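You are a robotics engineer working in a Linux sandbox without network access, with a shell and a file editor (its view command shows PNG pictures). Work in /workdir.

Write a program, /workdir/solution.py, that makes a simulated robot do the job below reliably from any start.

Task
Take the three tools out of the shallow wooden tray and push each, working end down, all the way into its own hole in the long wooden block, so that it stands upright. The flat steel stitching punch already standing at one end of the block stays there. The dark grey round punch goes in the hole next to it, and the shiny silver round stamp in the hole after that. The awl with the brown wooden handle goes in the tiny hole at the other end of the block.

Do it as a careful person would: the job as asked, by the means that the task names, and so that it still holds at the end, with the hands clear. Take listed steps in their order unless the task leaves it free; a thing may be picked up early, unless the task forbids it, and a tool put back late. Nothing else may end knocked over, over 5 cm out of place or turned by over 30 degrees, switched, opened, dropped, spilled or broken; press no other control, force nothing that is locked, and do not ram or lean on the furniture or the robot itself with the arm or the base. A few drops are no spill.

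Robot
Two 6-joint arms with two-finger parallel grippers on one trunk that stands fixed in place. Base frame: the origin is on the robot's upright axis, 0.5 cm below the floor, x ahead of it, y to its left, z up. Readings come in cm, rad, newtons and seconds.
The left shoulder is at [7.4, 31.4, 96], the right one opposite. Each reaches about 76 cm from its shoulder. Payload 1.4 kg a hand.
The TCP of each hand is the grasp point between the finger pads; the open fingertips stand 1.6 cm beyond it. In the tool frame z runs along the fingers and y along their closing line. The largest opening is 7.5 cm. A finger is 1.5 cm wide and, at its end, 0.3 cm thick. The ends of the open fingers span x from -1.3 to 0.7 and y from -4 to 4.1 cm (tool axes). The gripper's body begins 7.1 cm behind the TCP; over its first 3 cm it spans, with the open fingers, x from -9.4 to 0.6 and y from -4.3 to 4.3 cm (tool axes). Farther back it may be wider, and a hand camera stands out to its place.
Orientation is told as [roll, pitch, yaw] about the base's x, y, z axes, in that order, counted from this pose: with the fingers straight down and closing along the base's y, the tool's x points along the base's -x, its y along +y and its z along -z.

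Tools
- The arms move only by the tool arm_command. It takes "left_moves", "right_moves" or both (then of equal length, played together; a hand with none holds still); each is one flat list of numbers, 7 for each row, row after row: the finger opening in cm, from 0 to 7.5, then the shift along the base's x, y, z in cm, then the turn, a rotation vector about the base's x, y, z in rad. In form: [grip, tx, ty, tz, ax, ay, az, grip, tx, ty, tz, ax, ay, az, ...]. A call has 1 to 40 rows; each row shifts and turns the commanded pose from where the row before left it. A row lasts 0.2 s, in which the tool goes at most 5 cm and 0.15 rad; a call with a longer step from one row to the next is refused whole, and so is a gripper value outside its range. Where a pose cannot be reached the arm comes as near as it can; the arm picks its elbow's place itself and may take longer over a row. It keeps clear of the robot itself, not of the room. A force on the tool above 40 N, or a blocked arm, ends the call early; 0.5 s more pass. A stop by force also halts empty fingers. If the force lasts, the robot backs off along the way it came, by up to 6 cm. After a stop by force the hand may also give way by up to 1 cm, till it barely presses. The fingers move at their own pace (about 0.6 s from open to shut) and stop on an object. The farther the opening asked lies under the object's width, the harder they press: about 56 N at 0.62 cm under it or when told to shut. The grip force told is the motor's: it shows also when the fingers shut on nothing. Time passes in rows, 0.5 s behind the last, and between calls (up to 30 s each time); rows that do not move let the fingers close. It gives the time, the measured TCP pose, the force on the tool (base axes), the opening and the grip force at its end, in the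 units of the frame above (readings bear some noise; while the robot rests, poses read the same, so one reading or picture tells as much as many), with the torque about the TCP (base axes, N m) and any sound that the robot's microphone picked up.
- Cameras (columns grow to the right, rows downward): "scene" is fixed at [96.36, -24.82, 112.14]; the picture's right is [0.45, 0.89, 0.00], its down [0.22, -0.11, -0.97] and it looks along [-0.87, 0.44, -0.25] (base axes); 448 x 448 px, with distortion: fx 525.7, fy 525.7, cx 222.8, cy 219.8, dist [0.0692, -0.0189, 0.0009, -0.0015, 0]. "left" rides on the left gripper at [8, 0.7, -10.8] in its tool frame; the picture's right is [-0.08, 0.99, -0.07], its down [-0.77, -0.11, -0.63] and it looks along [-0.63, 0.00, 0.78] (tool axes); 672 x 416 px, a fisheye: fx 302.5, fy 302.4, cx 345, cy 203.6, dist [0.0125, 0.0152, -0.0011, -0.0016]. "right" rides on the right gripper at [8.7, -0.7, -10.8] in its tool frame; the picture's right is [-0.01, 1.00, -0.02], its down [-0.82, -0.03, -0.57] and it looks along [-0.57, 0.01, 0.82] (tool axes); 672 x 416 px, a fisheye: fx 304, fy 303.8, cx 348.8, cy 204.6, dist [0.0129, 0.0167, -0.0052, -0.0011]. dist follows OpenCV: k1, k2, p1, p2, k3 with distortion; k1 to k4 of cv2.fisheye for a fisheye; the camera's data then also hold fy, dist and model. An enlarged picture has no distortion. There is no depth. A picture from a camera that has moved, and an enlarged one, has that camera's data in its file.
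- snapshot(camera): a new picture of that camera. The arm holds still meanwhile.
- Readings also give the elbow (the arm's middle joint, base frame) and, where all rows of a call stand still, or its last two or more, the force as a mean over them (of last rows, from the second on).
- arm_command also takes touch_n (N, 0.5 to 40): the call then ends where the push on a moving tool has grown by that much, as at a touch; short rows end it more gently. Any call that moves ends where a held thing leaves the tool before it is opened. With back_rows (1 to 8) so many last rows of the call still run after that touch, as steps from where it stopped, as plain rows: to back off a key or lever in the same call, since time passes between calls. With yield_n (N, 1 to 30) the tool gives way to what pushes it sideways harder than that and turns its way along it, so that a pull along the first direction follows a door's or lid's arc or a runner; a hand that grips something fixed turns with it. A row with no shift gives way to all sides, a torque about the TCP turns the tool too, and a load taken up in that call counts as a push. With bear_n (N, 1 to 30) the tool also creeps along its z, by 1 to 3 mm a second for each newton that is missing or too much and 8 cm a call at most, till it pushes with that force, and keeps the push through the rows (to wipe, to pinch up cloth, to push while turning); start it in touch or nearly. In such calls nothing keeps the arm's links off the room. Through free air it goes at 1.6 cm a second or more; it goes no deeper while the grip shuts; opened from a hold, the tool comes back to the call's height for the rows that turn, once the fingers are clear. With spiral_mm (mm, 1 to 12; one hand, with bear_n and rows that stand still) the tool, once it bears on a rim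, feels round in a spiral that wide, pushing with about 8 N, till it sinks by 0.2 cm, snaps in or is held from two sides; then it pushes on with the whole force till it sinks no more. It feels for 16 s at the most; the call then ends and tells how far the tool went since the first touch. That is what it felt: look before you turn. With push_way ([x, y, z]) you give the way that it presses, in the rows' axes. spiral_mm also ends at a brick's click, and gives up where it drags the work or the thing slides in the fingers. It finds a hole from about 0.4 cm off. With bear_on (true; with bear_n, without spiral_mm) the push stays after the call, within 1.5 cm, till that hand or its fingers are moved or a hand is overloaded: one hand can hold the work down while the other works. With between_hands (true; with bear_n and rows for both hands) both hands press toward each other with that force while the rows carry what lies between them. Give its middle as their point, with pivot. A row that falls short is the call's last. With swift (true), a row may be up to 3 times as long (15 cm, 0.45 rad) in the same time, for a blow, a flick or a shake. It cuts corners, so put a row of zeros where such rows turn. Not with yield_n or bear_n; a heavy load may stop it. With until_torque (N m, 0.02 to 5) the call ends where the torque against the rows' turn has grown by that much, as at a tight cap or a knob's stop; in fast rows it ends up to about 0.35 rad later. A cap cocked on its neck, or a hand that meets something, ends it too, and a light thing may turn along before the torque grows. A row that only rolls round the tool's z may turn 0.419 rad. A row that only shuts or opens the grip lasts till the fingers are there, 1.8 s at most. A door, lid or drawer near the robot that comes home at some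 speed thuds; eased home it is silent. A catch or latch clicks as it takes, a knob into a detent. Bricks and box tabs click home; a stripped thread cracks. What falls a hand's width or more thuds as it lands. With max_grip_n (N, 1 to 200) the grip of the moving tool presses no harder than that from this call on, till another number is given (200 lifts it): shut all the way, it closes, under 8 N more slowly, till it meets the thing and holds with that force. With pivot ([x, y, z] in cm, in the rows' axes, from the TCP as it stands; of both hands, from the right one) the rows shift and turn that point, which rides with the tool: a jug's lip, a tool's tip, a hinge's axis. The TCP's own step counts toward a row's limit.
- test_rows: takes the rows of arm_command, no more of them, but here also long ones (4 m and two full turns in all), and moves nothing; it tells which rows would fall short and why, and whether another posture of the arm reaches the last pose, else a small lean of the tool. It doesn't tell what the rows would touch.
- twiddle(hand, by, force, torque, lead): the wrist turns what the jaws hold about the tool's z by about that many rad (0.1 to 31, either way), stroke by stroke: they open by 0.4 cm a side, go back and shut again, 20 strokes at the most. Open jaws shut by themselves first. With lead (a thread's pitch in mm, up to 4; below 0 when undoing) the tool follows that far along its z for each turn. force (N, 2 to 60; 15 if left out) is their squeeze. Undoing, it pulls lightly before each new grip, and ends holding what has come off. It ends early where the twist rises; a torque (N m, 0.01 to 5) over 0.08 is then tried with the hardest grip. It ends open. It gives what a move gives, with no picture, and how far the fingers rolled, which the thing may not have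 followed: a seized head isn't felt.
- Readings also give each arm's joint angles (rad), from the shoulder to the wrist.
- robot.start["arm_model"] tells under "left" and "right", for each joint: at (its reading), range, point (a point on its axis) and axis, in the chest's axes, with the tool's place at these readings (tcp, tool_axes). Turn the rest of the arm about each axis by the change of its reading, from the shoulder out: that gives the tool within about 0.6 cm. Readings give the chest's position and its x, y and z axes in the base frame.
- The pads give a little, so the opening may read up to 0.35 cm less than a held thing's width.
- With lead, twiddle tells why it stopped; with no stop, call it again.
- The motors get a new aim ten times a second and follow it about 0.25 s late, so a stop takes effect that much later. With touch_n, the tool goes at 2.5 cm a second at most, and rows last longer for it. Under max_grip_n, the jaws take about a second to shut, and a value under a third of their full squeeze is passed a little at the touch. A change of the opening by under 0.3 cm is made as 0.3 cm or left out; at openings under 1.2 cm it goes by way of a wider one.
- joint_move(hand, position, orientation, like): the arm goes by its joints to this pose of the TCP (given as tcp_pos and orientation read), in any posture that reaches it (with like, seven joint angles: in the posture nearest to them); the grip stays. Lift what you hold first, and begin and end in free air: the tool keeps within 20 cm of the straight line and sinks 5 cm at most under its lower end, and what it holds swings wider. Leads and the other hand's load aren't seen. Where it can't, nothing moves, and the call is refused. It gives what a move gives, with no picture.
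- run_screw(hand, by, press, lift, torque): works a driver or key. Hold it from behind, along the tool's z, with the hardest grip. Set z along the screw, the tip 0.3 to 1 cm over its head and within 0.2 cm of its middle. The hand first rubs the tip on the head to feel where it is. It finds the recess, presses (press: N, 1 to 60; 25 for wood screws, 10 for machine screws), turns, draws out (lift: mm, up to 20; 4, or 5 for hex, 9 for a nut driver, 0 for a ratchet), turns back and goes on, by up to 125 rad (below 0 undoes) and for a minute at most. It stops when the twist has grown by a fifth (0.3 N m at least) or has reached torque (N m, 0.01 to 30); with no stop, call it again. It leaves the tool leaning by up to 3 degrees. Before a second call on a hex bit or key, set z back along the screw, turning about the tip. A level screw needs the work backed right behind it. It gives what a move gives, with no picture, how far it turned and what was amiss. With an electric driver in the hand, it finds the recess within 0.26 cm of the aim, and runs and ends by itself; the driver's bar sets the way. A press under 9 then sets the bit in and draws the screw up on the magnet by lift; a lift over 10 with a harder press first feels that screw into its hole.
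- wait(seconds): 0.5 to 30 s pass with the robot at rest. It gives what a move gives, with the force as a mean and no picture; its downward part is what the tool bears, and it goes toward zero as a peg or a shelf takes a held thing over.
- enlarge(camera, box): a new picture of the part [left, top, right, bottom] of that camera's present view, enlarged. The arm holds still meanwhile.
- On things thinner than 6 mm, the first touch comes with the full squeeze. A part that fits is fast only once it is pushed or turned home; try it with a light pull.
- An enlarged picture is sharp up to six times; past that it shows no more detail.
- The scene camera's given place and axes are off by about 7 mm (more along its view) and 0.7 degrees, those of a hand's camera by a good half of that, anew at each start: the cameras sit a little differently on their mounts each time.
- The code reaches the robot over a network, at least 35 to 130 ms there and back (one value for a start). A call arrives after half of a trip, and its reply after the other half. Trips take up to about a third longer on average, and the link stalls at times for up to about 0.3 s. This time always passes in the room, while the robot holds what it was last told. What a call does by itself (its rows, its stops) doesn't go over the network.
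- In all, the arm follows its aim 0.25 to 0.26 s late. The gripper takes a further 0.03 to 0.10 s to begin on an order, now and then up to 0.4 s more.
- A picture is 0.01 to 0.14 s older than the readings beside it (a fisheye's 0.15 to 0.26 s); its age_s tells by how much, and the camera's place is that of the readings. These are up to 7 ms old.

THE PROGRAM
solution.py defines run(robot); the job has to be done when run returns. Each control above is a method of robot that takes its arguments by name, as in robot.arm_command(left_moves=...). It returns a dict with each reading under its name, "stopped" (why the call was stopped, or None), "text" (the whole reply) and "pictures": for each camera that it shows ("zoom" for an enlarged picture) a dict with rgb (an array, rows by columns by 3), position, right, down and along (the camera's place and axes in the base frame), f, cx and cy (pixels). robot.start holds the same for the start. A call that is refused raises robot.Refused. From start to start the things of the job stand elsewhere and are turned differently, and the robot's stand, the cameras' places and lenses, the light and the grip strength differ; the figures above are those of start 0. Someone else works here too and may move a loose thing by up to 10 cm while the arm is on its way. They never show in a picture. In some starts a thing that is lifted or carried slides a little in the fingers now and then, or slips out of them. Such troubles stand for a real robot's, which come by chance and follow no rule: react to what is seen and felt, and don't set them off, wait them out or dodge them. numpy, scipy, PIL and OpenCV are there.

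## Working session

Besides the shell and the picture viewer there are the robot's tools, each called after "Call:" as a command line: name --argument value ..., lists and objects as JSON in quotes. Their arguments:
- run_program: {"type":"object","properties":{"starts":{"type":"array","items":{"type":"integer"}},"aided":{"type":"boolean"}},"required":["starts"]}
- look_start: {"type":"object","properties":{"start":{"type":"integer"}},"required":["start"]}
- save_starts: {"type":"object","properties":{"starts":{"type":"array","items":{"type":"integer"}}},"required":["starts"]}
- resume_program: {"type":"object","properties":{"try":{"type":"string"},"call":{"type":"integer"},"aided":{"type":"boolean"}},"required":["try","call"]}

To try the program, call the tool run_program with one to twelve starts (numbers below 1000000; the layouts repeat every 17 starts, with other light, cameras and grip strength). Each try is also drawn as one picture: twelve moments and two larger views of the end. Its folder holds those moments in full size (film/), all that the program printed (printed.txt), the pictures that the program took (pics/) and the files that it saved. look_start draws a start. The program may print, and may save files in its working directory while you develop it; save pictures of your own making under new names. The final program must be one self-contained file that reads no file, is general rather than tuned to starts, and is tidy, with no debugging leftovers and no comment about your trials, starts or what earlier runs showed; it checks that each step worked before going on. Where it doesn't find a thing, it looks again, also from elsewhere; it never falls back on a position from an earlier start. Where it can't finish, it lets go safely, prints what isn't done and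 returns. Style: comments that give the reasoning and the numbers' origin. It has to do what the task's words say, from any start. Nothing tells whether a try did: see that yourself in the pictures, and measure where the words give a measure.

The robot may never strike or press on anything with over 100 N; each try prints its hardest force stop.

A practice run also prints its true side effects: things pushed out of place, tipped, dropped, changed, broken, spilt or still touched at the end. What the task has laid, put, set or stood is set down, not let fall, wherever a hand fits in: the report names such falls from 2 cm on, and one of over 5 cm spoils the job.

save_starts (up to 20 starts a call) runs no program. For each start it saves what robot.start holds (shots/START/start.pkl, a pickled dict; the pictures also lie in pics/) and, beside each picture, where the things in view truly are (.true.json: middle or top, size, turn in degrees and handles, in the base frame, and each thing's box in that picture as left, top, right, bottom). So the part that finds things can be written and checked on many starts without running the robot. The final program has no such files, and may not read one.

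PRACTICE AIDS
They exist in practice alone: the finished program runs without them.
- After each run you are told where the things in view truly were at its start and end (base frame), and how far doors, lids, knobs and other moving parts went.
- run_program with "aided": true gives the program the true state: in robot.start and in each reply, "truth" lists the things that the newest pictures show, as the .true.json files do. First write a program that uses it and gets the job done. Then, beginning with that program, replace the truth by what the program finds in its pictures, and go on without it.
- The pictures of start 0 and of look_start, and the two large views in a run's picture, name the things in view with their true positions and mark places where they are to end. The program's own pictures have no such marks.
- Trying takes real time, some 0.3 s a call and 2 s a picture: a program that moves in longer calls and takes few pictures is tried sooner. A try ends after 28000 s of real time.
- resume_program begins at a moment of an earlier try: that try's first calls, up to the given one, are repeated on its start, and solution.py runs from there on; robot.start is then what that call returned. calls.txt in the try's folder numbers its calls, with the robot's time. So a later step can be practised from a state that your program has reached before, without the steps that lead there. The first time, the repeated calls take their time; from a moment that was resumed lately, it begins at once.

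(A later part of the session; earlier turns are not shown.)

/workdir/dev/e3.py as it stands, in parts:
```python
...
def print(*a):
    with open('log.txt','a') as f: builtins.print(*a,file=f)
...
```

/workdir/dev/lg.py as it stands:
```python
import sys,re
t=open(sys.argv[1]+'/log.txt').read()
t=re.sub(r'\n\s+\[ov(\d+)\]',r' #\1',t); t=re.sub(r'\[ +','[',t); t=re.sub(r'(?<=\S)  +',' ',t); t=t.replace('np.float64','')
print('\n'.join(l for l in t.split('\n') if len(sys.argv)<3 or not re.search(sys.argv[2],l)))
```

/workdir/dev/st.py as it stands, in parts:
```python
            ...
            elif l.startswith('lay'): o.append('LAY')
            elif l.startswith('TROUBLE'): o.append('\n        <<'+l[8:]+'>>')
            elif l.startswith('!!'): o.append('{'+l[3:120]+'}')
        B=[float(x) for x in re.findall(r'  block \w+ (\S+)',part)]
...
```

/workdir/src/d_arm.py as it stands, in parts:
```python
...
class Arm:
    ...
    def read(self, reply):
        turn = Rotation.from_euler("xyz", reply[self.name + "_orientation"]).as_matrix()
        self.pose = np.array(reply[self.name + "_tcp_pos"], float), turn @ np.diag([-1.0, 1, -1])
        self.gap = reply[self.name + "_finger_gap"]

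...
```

Call:
run_program --starts '[101,109,110,111,112,113]'

```text
start 101: the program ran to its end; ended at 933 s after 474 calls; force stops 0; side effects: awl on the floor; picture: runs/015_start101/film.png
truly, at the start (base frame, cm): round hole punch middle [44.9, 4.0, 80.6], turned -96.0 degrees; round hole punch hole top [46.5, -23.2, 80.3], turned -88.0 degrees; star stamp middle [44.5, -1.6, 80.6], turned -96.0 degrees; star stamp hole top [46.7, -28.0, 80.3], turned -88.0 degrees; scratch awl middle [44.7, -4.3, 81.3], turned 128.0 degrees; awl hole top [46.8, -32.8, 80.3], turned -88.0 degrees; stitching punch middle [46.3, -18.4, 85.8], turned 92.0 degrees; tool block middle [46.6, -25.6, 81.5], turned -88.0 degrees; finished work tray middle [45.3, -1.0, 80.7], turned -96.0 degrees; waxed thread middle [58.4, -40.5, 79.6]; thread burner middle [53.4, -52.0, 80.4], turned -55.0 degrees; leather key fob holder middle [67.3, -32.8, 80.7], turned -151.0 degrees
truly, at the end (base frame, cm): round hole punch middle [46.6, -23.3, 85.4], turned 71.0 degrees; round hole punch hole top [46.5, -23.2, 80.3], turned -88.0 degrees; star stamp middle [46.8, -28.1, 85.6], turned -174.0 degrees; star stamp hole top [46.7, -28.0, 80.3], turned -88.0 degrees; scratch awl middle [29.6, -72.9, 0.4], turned -119.0 degrees; awl hole top [46.9, -32.8, 80.3], turned -88.0 degrees; stitching punch middle [46.3, -18.4, 85.8], turned 92.0 degrees; tool block middle [46.6, -25.6, 81.5], turned -88.0 degrees; spare harness needle middle [54.3, -23.2, 79.6], turned -43.0 degrees; thread burner middle [53.4, -52.0, 80.4], turned -55.0 degrees; waxed thread middle [58.4, -40.5, 79.6]; spare harness needle middle [58.5, -26.8, 79.6], turned -82.0 degrees; spare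 harness needle middle [56.8, -19.1, 79.6], turned -116.0 degrees; broken needle point middle [58.0, -15.4, 79.6], turned -107.0 degrees; car key fob unlock button middle [65.5, -32.9, 81.1], slid to -0.0 (shut 0.0, open 0.1); car key fob lock button middle [66.2, -34.1, 81.1], slid to -0.0 (shut 0.0, open 0.1)
truly, parts that move: thread burner button slides from 0 (shut) to 2 (open) mm: -0 at the start, -0 to -0 on the way, -0 at the end; car key fob unlock button slides from 0 (shut) to 1 (open) mm: -0 at the start, -0 to -0 on the way, -0 at the end; car key fob lock button slides from 0 (shut) to 1 (open) mm: -0 at the start, -0 to -0 on the way, -0 at the end; clamp screw turns from 0 (shut) to 720 (open) degrees: 0 at the start, 0 to 0 on the way, 0 at the end; clamp jaw slides from 0 (shut) to 8 (open) mm: 0 at the start, 0 to 0 on the way, 0 at the end; pliers handle turns from 11 (shut) to 0 (open) degrees: 11 at the start, 11 to 11 on the way, 11 at the end
the awl is not where it was expected
the awl has slipped out of the fingers
the awl is no longer where it was seen
the awl is no longer where it was seen
the awl is not where it was expected
the awl is nowhere to be seen
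the fingers met something above the round punch
the fingers met something above the round punch
the fingers met something above the round punch
the fingers met something above the round punch
the round punch has slipped out of the fingers
the awl is no longer where it was seen
the awl is nowhere to be seen
Not done: the awl is not in its hole.

start 109: the program ran to its end; ended at 579 s after 282 calls; force stops 0; side effects: none; picture: runs/015_start109/film.png
truly, at the start (base frame, cm): round hole punch middle [41.1, 15.2, 80.9], turned -92.0 degrees; round hole punch hole top [41.4, -15.1, 80.6], turned -99.0 degrees; star stamp middle [40.8, 9.0, 80.9], turned -92.0 degrees; star stamp hole top [40.6, -19.9, 80.6], turned -99.0 degrees; scratch awl middle [41.7, 5.4, 81.6], turned 166.0 degrees; awl hole top [39.9, -24.6, 80.6], turned -99.0 degrees; stitching punch middle [42.1, -10.4, 86.1], turned 71.0 degrees; tool block middle [41.0, -17.5, 81.8], turned -99.0 degrees; spare harness needle middle [51.7, -20.9, 79.9], turned -87.0 degrees; spare harness needle middle [51.7, -26.7, 79.9], turned -51.0 degrees; finished work tray middle [42.0, 8.9, 81.1], turned -92.0 degrees; broken needle point middle [56.1, -20.5, 79.9], turned -105.0 degrees; clamp screw middle [63.2, -1.3, 88.3], turned to 0.0 degrees (shut 0.0, open 720.0); opened needle packet middle [61.4, -8.9, 79.9], its own corners [[58.0, -5.4, 79.8], [58.2, -12.6, 79.8], [64.8, -12.4, 79.8], [64.6, -5.2, 79.8]], 100% lying open; bone folder middle [64.6, -17.0, 80.1], turned -30.0 degrees; clamp jaw middle [63.9, 6.4, 88.5], slid to 0.0 (shut 0.0, open 0.8)
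truly, at the end (base frame, cm): round hole punch middle [41.5, -15.1, 85.6], turned -5.0 degrees; round hole punch hole top [41.4, -15.1, 80.6], turned -99.0 degrees; star stamp middle [40.8, -19.9, 85.9], turned 3.0 degrees; star stamp hole top [40.7, -19.9, 80.6], turned -99.0 degrees; scratch awl middle [40.1, -24.6, 86.4], turned 100.0 degrees; awl hole top [39.9, -24.6, 80.6], turned -99.0 degrees; stitching punch middle [42.1, -10.4, 86.1], turned 71.0 degrees; tool block middle [41.0, -17.5, 81.8], turned -99.0 degrees; spare harness needle middle [51.7, -26.7, 79.9], turned -51.0 degrees; waxed thread middle [55.3, -40.8, 79.9]; spare harness needle middle [51.7, -20.9, 79.9], turned -87.0 degrees; car key fob unlock button middle [62.1, -31.8, 81.4], slid to -0.0 (shut 0.0, open 0.1); broken needle point middle [56.1, -20.5, 79.9], turned -105.0 degrees; finished work tray middle [41.9, 9.0, 81.1], turned -92.0 degrees; thread burner middle [59.2, -51.9, 80.7], turned -29.0 degrees; spare harness needle middle [58.7, -24.3, 79.9], turned -62.0 degrees
truly, parts that move: clamp screw turns from 0 (shut) to 720 (open) degrees: 0 at the start, 0 to 0 on the way, 0 at the end; clamp jaw slides from 0 (shut) to 8 (open) mm: 0 at the start, 0 to 0 on the way, 0 at the end; pliers handle turns from 11 (shut) to 0 (open) degrees: 11 at the start, 11 to 11 on the way, 11 at the end; car key fob unlock button slides from 0 (shut) to 1 (open) mm: -0 at the start, -0 to -0 on the way, -0 at the end; car key fob lock button slides from 0 (shut) to 1 (open) mm: -0 at the start, -0 to -0 on the way, -0 at the end; thread burner button slides from 0 (shut) to 2 (open) mm: -0 at the start, -0 to -0 on the way, -0 at the end; red key loop rivet slides from 0 (shut) to 2 (open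) mm: -0 at the start, -0 to -0 on the way, -0 at the end; red key loop ring turns from -140 (shut) to 140 (open) degrees: -0 at the start, -0 to -0 on the way, -0 at the end
the awl is no longer where it was seen
the awl is no longer where it was seen
the awl is no longer where it was seen
the awl is no longer where it was seen
the awl lies where no hand can take it

start 110: the program ran to its end; ended at 455 s after 207 calls; force stops 0; side effects: none; picture: runs/015_start110/film.png
truly, at the start (base frame, cm): round hole punch middle [50.5, 1.6, 81.3], turned -77.0 degrees; round hole punch hole top [50.5, -26.4, 81.0], turned -77.0 degrees; star stamp middle [51.9, -3.8, 81.3], turned -77.0 degrees; star stamp hole top [51.6, -31.1, 81.0], turned -77.0 degrees; scratch awl middle [53.0, -6.3, 82.0], turned 147.0 degrees; awl hole top [52.7, -35.8, 81.0], turned -77.0 degrees; stitching punch middle [49.3, -21.8, 86.5], turned 103.0 degrees; tool block middle [51.0, -28.8, 82.2], turned -77.0 degrees; finished work tray middle [52.5, -3.0, 81.4], turned -77.0 degrees; waxed thread middle [62.9, -42.1, 80.3]
truly, at the end (base frame, cm): round hole punch middle [50.6, -26.5, 86.0], turned -63.0 degrees; round hole punch hole top [50.5, -26.4, 81.0], turned -77.0 degrees; star stamp middle [51.6, -31.1, 86.3], turned -96.0 degrees; star stamp hole top [51.6, -31.1, 81.0], turned -77.0 degrees; scratch awl middle [53.1, -35.7, 86.8], turned 101.0 degrees; awl hole top [52.7, -35.8, 81.0], turned -77.0 degrees; stitching punch middle [49.4, -21.8, 86.5], turned 103.0 degrees; tool block middle [51.0, -28.8, 82.2], turned -77.0 degrees; spare harness needle middle [62.5, -29.6, 80.3], turned -149.0 degrees; waxed thread middle [62.9, -42.1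, 80.3]; spare harness needle middle [62.4, -28.7, 80.3], turned -134.0 degrees; spare harness needle middle [60.5, -21.7, 80.3], turned -118.0 degrees; broken needle point middle [63.9, -24.8, 80.3], turned -49.0 degrees; car key fob unlock button middle [69.7, -34.8, 81.8], slid to -0.0 (shut 0.0, open 0.1); car key fob lock button middle [70.3, -36.0, 81.8], slid to -0.0 (shut 0.0, open 0.1); thread burner middle [59.0, -64.1, 81.1], turned -119.0 degrees
truly, parts that move: thread burner button slides from 0 (shut) to 2 (open) mm: -0 at the start, -0 to -0 on the way, -0 at the end; car key fob unlock button slides from 0 (shut) to 1 (open) mm: -0 at the start, -0 to -0 on the way, -0 at the end; car key fob lock button slides from 0 (shut) to 1 (open) mm: -0 at the start, -0 to -0 on the way, -0 at the end; clamp screw turns from 0 (shut) to 720 (open) degrees: 0 at the start, 0 to 0 on the way, 0 at the end; clamp jaw slides from 0 (shut) to 8 (open) mm: 0 at the start, 0 to 0 on the way, 0 at the end; pliers handle turns from 11 (shut) to 0 (open) degrees: 11 at the start, 11 to 11 on the way, 11 at the end
the awl is not where it was expected
the fingers met something above the round stamp
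the left arm has no clear way

start 111: the program ran to its end; ended at 780 s after 361 calls; force stops 0; side effects: none; picture: runs/015_start111/film.png
truly, at the start (base frame, cm): round hole punch middle [45.2, 4.9, 80.4], turned -105.0 degrees; round hole punch hole top [46.4, -24.2, 80.1], turned -73.0 degrees; star stamp middle [43.7, -0.9, 80.4], turned -104.0 degrees; star stamp hole top [47.8, -28.7, 80.1], turned -73.0 degrees; scratch awl middle [43.8, -4.6, 81.1], turned 21.0 degrees; awl hole top [49.2, -33.3, 80.1], turned -73.0 degrees; stitching punch middle [44.9, -19.6, 85.6], turned 107.0 degrees; tool block middle [47.1, -26.5, 81.3], turned -73.0 degrees; finished work tray middle [44.8, -1.4, 80.5], turned -105.0 degrees; thread burner middle [55.4, -49.4, 80.1], turned -20.0 degrees; thread burner button middle [56.7, -49.8, 81.0], slid to -0.0 (shut 0.0, open 0.2); waxed thread middle [65.0, -37.6, 79.7]; punching pad middle [70.2, 36.8, 82.8], turned -92.0 degrees; leather key fob holder middle [68.0, -28.6, 80.5], turned -147.0 degrees; granite slab middle [70.2, 36.8, 80.9], turned -89.0 degrees; bone folder middle [67.3, -13.9, 79.6], turned -24.0 degrees
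truly, at the end (base frame, cm): round hole punch middle [46.5, -24.1, 85.1], turned -149.0 degrees; round hole punch hole top [46.4, -24.2, 80.1], turned -73.0 degrees; star stamp middle [47.9, -28.7, 85.3], turned -126.0 degrees; star stamp hole top [47.8, -28.7, 80.1], turned -73.0 degrees; scratch awl middle [49.2, -32.9, 85.8], turned 96.0 degrees; awl hole top [49.3, -33.3, 80.1], turned -73.0 degrees; stitching punch middle [45.0, -19.6, 85.6], turned 108.0 degrees; tool block middle [47.1, -26.4, 81.3], turned -73.0 degrees; thread burner middle [55.4, -49.4, 80.1], turned -20.0 degrees; thread burner button middle [56.7, -49.8, 81.0], slid to -0.0 (shut 0.0, open 0.2); spare harness needle middle [55.6, -22.4, 79.3], turned -117.0 degrees; spare harness needle middle [57.9, -23.8, 79.3], turned -83.0 degrees; waxed thread middle [65.0, -37.6, 79.7]; harness needle middle [65.6, -39.0, 79.4], turned 46.0 degrees; car key fob unlock button middle [66.3, -28.8, 80.9], slid to -0.0 (shut 0.0, open 0.1); car key fob lock button middle [67.0, -30.0, 80.9], slid to -0.0 (shut 0.0, open 0.1)
truly, parts that move: thread burner button slides from 0 (shut) to 2 (open) mm: -0 at the start, -0 to -0 on the way, -0 at the end; car key fob unlock button slides from 0 (shut) to 1 (open) mm: -0 at the start, -0 to -0 on the way, -0 at the end; car key fob lock button slides from 0 (shut) to 1 (open) mm: -0 at the start, -0 to -0 on the way, -0 at the end; clamp screw turns from 0 (shut) to 720 (open) degrees: 0 at the start, 0 to 0 on the way, 0 at the end; clamp jaw slides from 0 (shut) to 8 (open) mm: 0 at the start, 0 to 0 on the way, 0 at the end; red key loop ring turns from -140 (shut) to 140 (open) degrees: -0 at the start, -0 to -0 on the way, -0 at the end; pliers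 handle turns from 11 (shut) to 0 (open) degrees: 11 at the start, 11 to 11 on the way, 11 at the end
the awl is not where it was expected
the right hand missed the awl: it shut to 0.0 cm
the right hand missed the round stamp: it shut to 0.94 cm
the right hand missed the round stamp: it shut to 1.0 cm
the right hand missed the round stamp: it shut to 1.08 cm
the right hand missed the round stamp: it shut to 1.03 cm
the right hand missed the round stamp: it shut to 1.0 cm
the right hand missed the round stamp: it shut to 1.06 cm
the right hand missed the round stamp: it shut to 1.05 cm
the right hand missed the round stamp: it shut to 1.06 cm
the right hand missed the round stamp: it shut to 1.09 cm
the right hand missed the round stamp: it shut to 1.08 cm
the round stamp is no longer where it was seen

start 112: the program ran to its end; ended at 358 s after 176 calls; force stops 0; side effects: none; picture: runs/015_start112/film.png
truly, at the start (base frame, cm): round hole punch middle [50.4, 27.8, 81.3], turned -103.0 degrees; round hole punch hole top [53.1, -3.5, 80.9], turned -102.0 degrees; star stamp middle [49.0, 21.8, 81.3], turned -103.0 degrees; star stamp hole top [52.1, -8.2, 80.9], turned -102.0 degrees; scratch awl middle [49.1, 18.0, 82.0], turned 155.0 degrees; awl hole top [51.1, -12.9, 80.9], turned -102.0 degrees; stitching punch middle [54.1, 1.2, 86.5], turned -102.0 degrees; tool block middle [52.6, -5.9, 82.2], turned -102.0 degrees; finished work tray middle [50.1, 21.4, 81.5], turned -103.0 degrees; clamp screw middle [68.6, -3.7, 88.7], turned to 0.0 degrees (shut 0.0, open 720.0)
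truly, at the end (base frame, cm): round hole punch middle [53.3, -3.4, 86.0], turned 29.0 degrees; round hole punch hole top [53.1, -3.5, 80.9], turned -102.0 degrees; star stamp middle [52.3, -8.1, 86.2], turned 20.0 degrees; star stamp hole top [52.1, -8.2, 80.9], turned -102.0 degrees; scratch awl middle [51.3, -13.4, 86.7], turned 122.0 degrees; awl hole top [51.1, -12.9, 80.9], turned -102.0 degrees; stitching punch middle [54.1, 1.2, 86.5], turned -102.0 degrees; finished work tray middle [50.0, 21.4, 81.5], turned -103.0 degrees; spare harness needle middle [62.1, -24.7, 80.2], turned -58.0 degrees; waxed thread middle [64.1, -42.5, 80.3]; spare harness needle middle [64.6, -29.1, 80.2], turned -90.0 degrees; tool block middle [52.6, -5.9, 82.2], turned -102.0 degrees; car key fob unlock button middle [69.1, -34.1, 81.8], slid to -0.0 (shut 0.0, open 0.1); thread burner middle [62.8, -57.6, 81.0], turned -81.0 degrees; broken needle point middle [65.6, -21.4, 80.2], turned -118.0 degrees; spare harness needle middle [67.8, -27.1, 80.2], turned -115.0 degrees
truly, parts that move: clamp screw turns from 0 (shut) to 720 (open) degrees: 0 at the start, 0 to 0 on the way, 0 at the end; car key fob unlock button slides from 0 (shut) to 1 (open) mm: -0 at the start, -0 to -0 on the way, -0 at the end; clamp jaw slides from 0 (shut) to 8 (open) mm: 0 at the start, 0 to 0 on the way, 0 at the end; red key loop ring turns from -140 (shut) to 140 (open) degrees: -0 at the start, -0 to -0 on the way, -0 at the end; red key loop rivet slides from 0 (shut) to 2 (open) mm: 0 at the start, 0 to 0 on the way, 0 at the end
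the block is no longer where it was seen

start 113: the program ran to its end; ended at 319 s after 153 calls; force stops 0; side effects: none; picture: runs/015_start113/film.png
truly, at the start (base frame, cm): round hole punch middle [42.9, 8.2, 80.9], turned -82.0 degrees; round hole punch hole top [46.3, -23.3, 80.6], turned -73.0 degrees; star stamp middle [44.1, 1.6, 80.9], turned -82.0 degrees; star stamp hole top [47.6, -27.9, 80.6], turned -73.0 degrees; scratch awl middle [45.1, -1.0, 81.6], turned 142.0 degrees; awl hole top [49.0, -32.5, 80.6], turned -73.0 degrees; stitching punch middle [44.9, -18.7, 86.1], turned 107.0 degrees; tool block middle [47.0, -25.6, 81.8], turned -73.0 degrees; finished work tray middle [44.9, 2.5, 81.0], turned -82.0 degrees; spare harness needle middle [59.4, -27.2, 79.9], turned -137.0 degrees; punching pad middle [64.7, 35.4, 83.2], turned -86.0 degrees; opened needle packet middle [63.2, -7.7, 79.9], its own corners [[59.3, -4.7, 79.8], [60.5, -11.8, 79.8], [67.0, -10.7, 79.8], [65.9, -3.6, 79.8]], 100% lying open; granite slab middle [64.7, 35.4, 81.3], turned -83.0 degrees; clamp screw middle [64.0, 0.0, 88.3], turned to 0.0 degrees (shut 0.0, open 720.0); bone folder middle [67.4, -15.3, 80.1], turned -23.0 degrees; leather key fob holder middle [68.4, -30.0, 81.0], turned -146.0 degrees
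truly, at the end (base frame, cm): round hole punch middle [46.4, -23.3, 85.6], turned -124.0 degrees; round hole punch hole top [46.3, -23.3, 80.6], turned -73.0 degrees; star stamp middle [47.8, -27.9, 85.9], turned -132.0 degrees; star stamp hole top [47.7, -27.9, 80.6], turned -73.0 degrees; scratch awl middle [49.4, -32.8, 86.4], turned 108.0 degrees; awl hole top [49.0, -32.5, 80.6], turned -73.0 degrees; stitching punch middle [44.9, -18.7, 86.1], turned 107.0 degrees; tool block middle [47.0, -25.6, 81.8], turned -73.0 degrees; spare harness needle middle [59.4, -27.2, 79.9], turned -137.0 degrees; broken needle point middle [56.5, -19.3, 79.9], turned -95.0 degrees; punching pad middle [64.7, 35.4, 83.2], turned -86.0 degrees; spare harness needle middle [62.5, -26.3, 79.9], turned -119.0 degrees; granite slab middle [64.7, 35.4, 81.3], turned -83.0 degrees; waxed thread middle [64.7, -41.2, 79.9]; car key fob unlock button middle [66.7, -30.3, 81.4], slid to -0.0 (shut 0.0, open 0.1); leather offcut middle [60.3, 16.9, 80.0], turned 10.0 degrees
truly, parts that move: clamp screw turns from 0 (shut) to 720 (open) degrees: 0 at the start, 0 to 0 on the way, 0 at the end; car key fob unlock button slides from 0 (shut) to 1 (open) mm: -0 at the start, -0 to -0 on the way, -0 at the end; clamp jaw slides from 0 (shut) to 8 (open) mm: 0 at the start, 0 to 0 on the way, 0 at the end; car key fob lock button slides from 0 (shut) to 1 (open) mm: -0 at the start, -0 to -0 on the way, -0 at the end; pliers handle turns from 11 (shut) to 0 (open) degrees: 11 at the start, 11 to 11 on the way, 11 at the end
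```

```bash
cd /workdir && python - <<'E'
p='/workdir/dev/st.py'; t=open(p).read()
t=t.replace("o.append('\\n        <<'+l[8:]+'>>')","o.append('<<'+l.split()[1]+' '+re.sub(r'\\b(the|round|is|it|was|has|where)\\b ?','',' '.join(l.split()[3:]))[:38]+'>>')").replace("o.append('{'+l[3:120]+'}')","o.append('{'+('slip' if 'left the tool' in l else l[3:150])+'}')")
open(p,'w').write(t)
E
python dev/st.py 015
```

```text
015_start101 cal ['0.68', '0.83'] ["END 933.2 ['round punch', 'round stamp']"]
    awl   M.73/.19 <<16 awl not expected>> M.91/.34 G.86 d0.1 L1.25 M.79 G.68 R2.55 {slip} <<48 awl slipped out of fingers>> {49 None ['heard: thud']} <<66 awl no longer seen>> <<76 awl no longer seen>> M.68/.42 <<118 awl not expected>> <<206 awl nowhere to be seen>>
    stamp M1.11/.85 G1.06 d-0.6 L0.65 M.9 G.96 R0.70 hiP | S0.79 B0.88 z-3.2 lean1
    punch M1.18/.92 G.90 d-1.8 <<270 fingers met something above punch>> M1.2/.92 G.85 d-1.8 <<283 fingers met something above punch>> M1.17/.91 G.87 d-1.8 <<296 fingers met something above punch>> M1.18/.87 G.92 d-1.7 <<309 fingers met something above punch>> M1.2/.92 G.78 d-0.7 L0.88 {slip} <<325 punch slipped out of fingers>> M1.09/.8 G1.08 d0.1 L0.90 M.96 G1.11 R0.90 hhiP I.98 I.79 | S0.86 B0.86 z-3.2 lean1
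    awl   <<407 awl no longer seen>> <<470 awl nowhere to be seen>>
    stamp
    punch I.97 I.80
015_start109 cal ['0.86', '0.74'] ["END 578.7 ['awl', 'round punch', 'round stamp']"]
    awl   <<10 awl no longer seen>> <<14 awl no longer seen>> <<29 awl no longer seen>> <<88 awl no longer seen>> <<90 awl lies no hand can take >> M1.03/.43 G.96 d-0.2 L1.34 M.69 G.59 R2.74 hiP | S0.61 B0.95 z-3.2 lean0
    stamp M1.13/.81 G1.18 d-0.3 L0.67 M.84 G.78 R0.70 hhiP | S0.65 B0.83 z-3.2 lean0
    punch M1.13/.88 G1.23 d-0.3 L0.91 M1.08 G.95 R0.91 hiP I.73 I.78 I.59 | S0.85 B0.81 z-3.2 lean0
015_start110 cal ['0.8', '0.76'] ["END 454.7 ['awl', 'round punch', 'round stamp']"]
    awl   M.47/.31 <<20 awl not expected>> M.56/.36 G.67 d0.1 L1.19 M.92 G.93 R2.74 hhiP | S0.62 B0.97 z-3.2 lean6
    stamp M.72/.64 G.90 d-0.8 <<88 fingers met something above stamp>> <<93 left arm no clear way>> M.77/.67 G.70 d-0.9 L0.64 M1.08 G.87 R0.66 hhhhiP | S0.73 B0.83 z-3.2 lean0
    punch M.94/.77 G1.02 d-0.6 L0.91 M1.13 G1.10 R0.91 hhiP I.77 I.97 I.84 | S0.79 B0.84 z-3.1 lean1
015_start111 cal ['0.78', '0.85'] ["END 779.6 ['awl', 'round punch', 'round stamp']"]
    awl   M.94/.42 G.94 d-0.4 L1.27 M.5 <<31 awl not expected>> M.65 G.56 R0.00 <<43 right hand missed awl: shut to 0.0 cm>> M.71 G.67 R2.73 hhhhiP | S0.64 B0.96 z-3.1 lean6
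    stamp M.66/.64 G.72 d-0.9 L0.65 M.51 G.59 R0.94 <<112 right hand missed stamp: shut to 0.94 >> M.63 G.57 R1.00 <<125 right hand missed stamp: shut to 1.0 c>> M.69 G.62 R1.08 <<138 right hand missed stamp: shut to 1.08 >> M.68 G.66 R1.03 <<151 right hand missed stamp: shut to 1.03 >> M.63 G.60 R1.00 <<164 right hand missed stamp: shut to 1.0 c>> M.69 G.59 R1.06 <<177 right hand missed stamp: shut to 1.06 >> M.73 G.70 R1.05 <<190 right hand missed stamp: shut to 1.05 >> M.64 G.64 R1.06 <<203 right hand missed stamp: shut to 1.06 >> M.66 G.56 R1.09 <<216 right hand missed stamp: shut to 1.09 >> M.66 G.55 R1.08 <<229 right hand missed stamp: shut to 1.08 >> LAY
    punch M1.14/.84 G.87 d-0.1 L0.90 M1.02 G1.19 R0.92 hiP I.79 I.94 | S0.85 B0.86 z-3.0 lean1
    awl  
    stamp <<300 stamp no longer seen>> M.9/.72 G.90 d-0.4 L0.65 M.86 G.75 R0.66 hhiP | S0.58 B0.75 z-3.1 lean1
    punch I.79 I.96 I.72
015_start112 cal ['0.7', '0.78'] ["END 358.1 ['awl', 'round punch', 'round stamp']"]
    awl   M.85/.24 G.84 d-0.3 L1.11 M.83 G.60 R2.74 hhiP | S0.66 B0.98 z-3.1 lean6
    stamp M1.12/.79 G1.13 d-0.4 L0.67 M.69 G.50 R0.67 hhiP | S0.73 B0.87 z-3.2 lean0
    punch M1.17/.92 G1.16 d-0.1 L0.89 M1.01 G.77 R0.93 <<147 block no longer seen>> hhiP I.77 I.94 I.83 | S0.84 B0.67 z-3.2 lean1
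015_start113 cal ['0.74', '0.83'] ["END 319.5 ['awl', 'round punch', 'round stamp']"]
    awl   M.89/.5 G.88 d0.1 L1.26 M.71 G.53 R2.69 hiP | S0.65 B0.97 z-3.2 lean6
    stamp M1.16/.88 G1.19 d-0.5 L0.64 M1.09 G.83 R0.68 hP | S0.47 B0.88 z-3.2 lean0
    punch M1.32/1.03 G1.24 d-0.1 L0.91 M.98 G.99 R0.91 hhiP I.74 I.98 I.55 | S0.84 B0.86 z-3.2 lean0
```

```bash
cd /workdir && python dev/lg.py runs/015_start101 'posts' | sed -n '/===== awl/,/TROUBLE 48/p' | head -32 | cut -c1-170; sed -n '44,50p' runs/015_start101/calls.txt | cut -c1-150; python dev/mont.py 4 400 15:101:o1 15:101:o2 15:101:o6 15:101:o7 15:101:o8 15:101:c47 15:101:c269 15:101:c267
```

```text
===== awl 4.4
  travel right 0 0 17.37 16.65 13.65 14
block? [48. -13. 80.] 0.99 [47.58 -23.23 83.49] [-0.04 -0.07 1. ]
  travel left 0 0 18.8 12.04 9.04 14
    lying awl ((0.7), array([45.8, 3.5, 81.9]))
  grasp left 5.1 (-1, -10) 0 0.53
  travel left 0 0 12.17 5.79 2.79 10
    lying awl ((0.79), array([45.8, -4.3, 79.4]))
  grasp left 5.1 (1, 25) 0 0.82
  travel right 0 0 5.76 17.42 3.04 14
  travel left 0 0 6.05 1.17 0.3 7
measure [(0.73), (0.19)] [44.84 -3.75 81.06] [-0.49 0.45 -1.62] [0.97 -0.26 -0.05] [3.69 6.3 9.14] #001 #002
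TROUBLE 16 27.6 the awl is not where it was expected
  travel left 0 0 1.18 17.73 0.58 12
    lying awl ((1.02), array([45.6, -5.6, 82.9]))
  grasp left 5.1 (1, 25) 0 0.81
  travel left 0 0 17.53 6.47 3.47 11
    lying awl ((0.94), array([44.3, -5.3, 83. ])) ((0.8), array([44.6, -5.7, 82.8]))
  grasp left 5.1 (1, 25) 0 0.9
  travel left 0 0 6.76 4.72 1.72 5
measure [(0.91), (0.34)] [44.35 -5.16 82. ] [-0.19 0.14 1.13] [0.64 -0.76 0.13] [-0.36 -5.21 -0.93] #003 #004
  grasp left 5.1 (1, 25) 0 0.87
glance 0.86 [0.36 -0.33 -0.18] [0.02 -0.01 0.06] #005
down [0.04 -0.05 0.08] [-8.7, 8.6, 0.1]
  take left 1.25 [-1.7, 2.7, 0.7] [2.9, -0.2, 1.8]
  handover [41.31 0.92 91.99] [0.61 -0.61 0.5 ] 0.32 1.14 6 [-0.68 0.33 1.74 0.24 -0.08 0.07] [0.22 0.8 1.1 0.98 1.13 -0.04]
  travel left 0 0 3.85 9.1 1.19 8
  travel right 0 0 17.61 2.52 0.26 18
measure [(0.79)] [45.61 -0.31 94.64] [-1.5 0.23 1.5 ] [0.57 -0.69 0.44] [-2.75 -4.89 1.9 ] #006 #007
glance 0.68 [0.43 0.07 0.61] [-0.54 0.01 0.38] #008
  take right 2.55 [4.4, -2.8, -0.1] [-6.0, -1.1, -0.5]
  travel left 0 0 2.82 18.74 0.28 21
44 93.3 s arm_command
45 93.4 s enlarge
46 97.7 s arm_command
47 97.8 s enlarge
48 101.3 s arm_command
49 103.0 s arm_command
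50 103.1 s enlarge
```

View /workdir/dev/m.png

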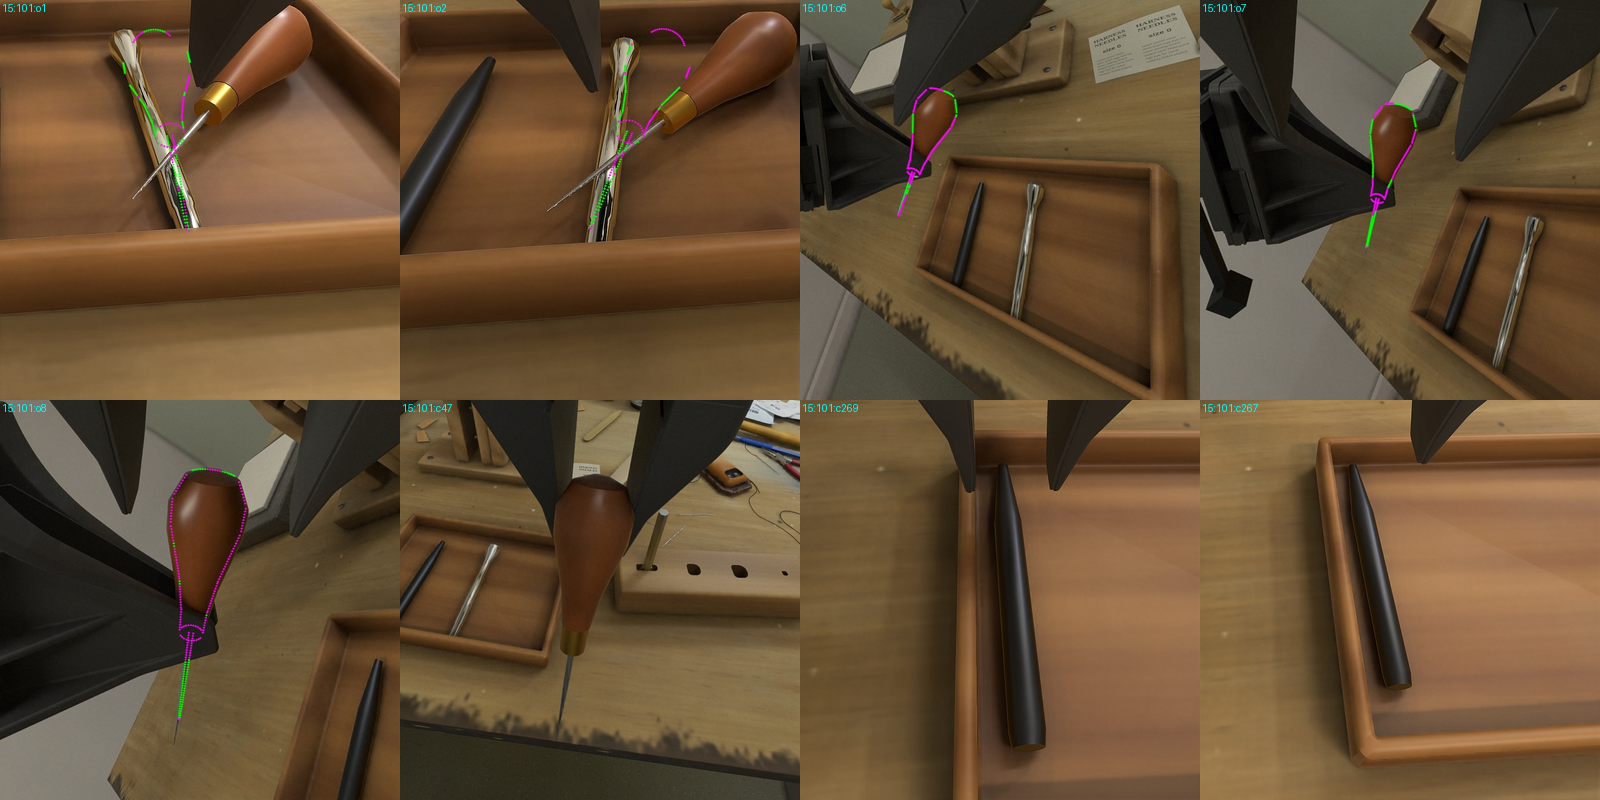

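```bash
cd /workdir && python - <<'E'
import json
R=[json.loads(l) for l in open('/workdir/runs/015_start101/rec.txt')]
print([(r['n'],r['right_finger_gap'],[round(x) for x in r['right_tcp_pos']]) for r in R[37:48] if r['call']!='enlarge'])
E
for s in 101 109 110 111 112 113; do python dev/lg.py runs/015_start$s | grep 'block?' | sed -E 's/.*\] ([01]\.[0-9]+) \[.*/\1/' | head -12 | tr '\n' ' '; echo; done; python dev/lg.py runs/015_start109 'posts|travel' | sed -n '/===== awl/,/TROUBLE 14/p' | cut -c1-130; for s in 110 111; do python dev/lg.py runs/015_start$s | grep -B3 -E 'measure \[\([0-9.]+\), ' | grep -E 'grasp|measure' | cut -c1-90 | head -8; done; python dev/mont.py 4 400 15:109:c8 15:109:c10 15:110:o3 15:110:o4 15:110:o7 15:110:c87 15:111:c81 15:111:c83
```

```text
[(39, 5.4, [47, -3, 97]), (40, 2.55, [47, -3, 97]), (41, 2.5, [47, -3, 97]), (42, 2.5, [47, -3, 97]), (43, 2.5, [47, -3, 97]), (44, 2.38, [38, -24, 103]), (46, 2.38, [36, -11, 101]), (48, 0.0, [38, -13, 101])]
0.99 0.6 0.99 0.8 0.96 0.89 0.89 
0.96 0.96 0.94 0.9 0.79 
0.83 0.98 0.84 0.73 0.86 
0.99 0.8 0.65 0.95 0.88 0.88 0.85 
0.99 0.99 0.7 0.56 0.93 0.96 0.87 
0.98 0.99 0.77 0.71 0.87 
===== awl 6.1
block? [48. -13. 80.] 0.96 [40.51 -18.95 83.61] [0.1 0.04 0.99]
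    lying awl ((1.07), array([43.2, 4.5, 81.6])) ((1.07), array([43.5, 4.3, 81.1]))
  grasp left 5.1 (1, 25) 0 0.81
    lying awl
TROUBLE 10 23.2 the awl is no longer where it was seen
    lying awl ((0.93), array([43.1, 3.6, 82.7]))
  grasp left 5.1 (1, 25) 0 0.82
    lying awl
TROUBLE 14 38.5 the awl is no longer where it was seen
  grasp left 5.1 (1, 30) 0 0.39
measure [(0.47), (0.31)] [53.85 -5.97 82.06] [-0.57 0.51 0.3 ] [0.81 -0.59 0.01] [-0.31 2.
  grasp left 5.1 (1, 35) 0 0.66
measure [(0.56), (0.36)] [53.71 -6.06 82.14] [-0.74 0.22 0.31] [0.8 -0.59 0.1 ] [0.23 -3.3
  grasp left 3.5 (-1, -25) -10 0.25
measure [(0.72), (0.64)] [54.12 -3.38 80.62] [-0.03 -0.33 -0.45] [-0.99 -0.13 -0.04] [0.35
  grasp left 3.5 (-1, -25) -15 0.41
measure [(0.77), (0.67)] [54.4 -3.53 80.77] [-0.48 0.1 -0.47] [-0.99 -0.1 -0.06] [0.09 -2.
  grasp left 5.1 (1, 25) 0 0.8
measure [(0.94), (0.42)] [44. -4.42 81.15] [-0.09 0.13 0.48] [0.09 -0.99 0.06] [-0.02 -1.8
  grasp left 3.5 (1, 25) 0 1.07
measure [(0.66), (0.64)] [45.03 -1.6 80. ] [-0.91 -0.47 1.38] [0.94 -0.34 0.09] [0.01 -7.7
  grasp left 3.5 (-1, -10) 0 0.62
measure [(1.14), (0.84)] [44.5 5.19 80.78] [0.18 0.13 -0.54] [-0.93 0.36 -0. ] [-0.01 0.28
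  grasp left 3.5 (-1, -15) 0 0.66
measure [(0.9), (0.72)] [44.41 -1.44 80.46] [-1.01 -0. 1.45] [-0.94 0.34 -0.03] [-0.16 -1.
```

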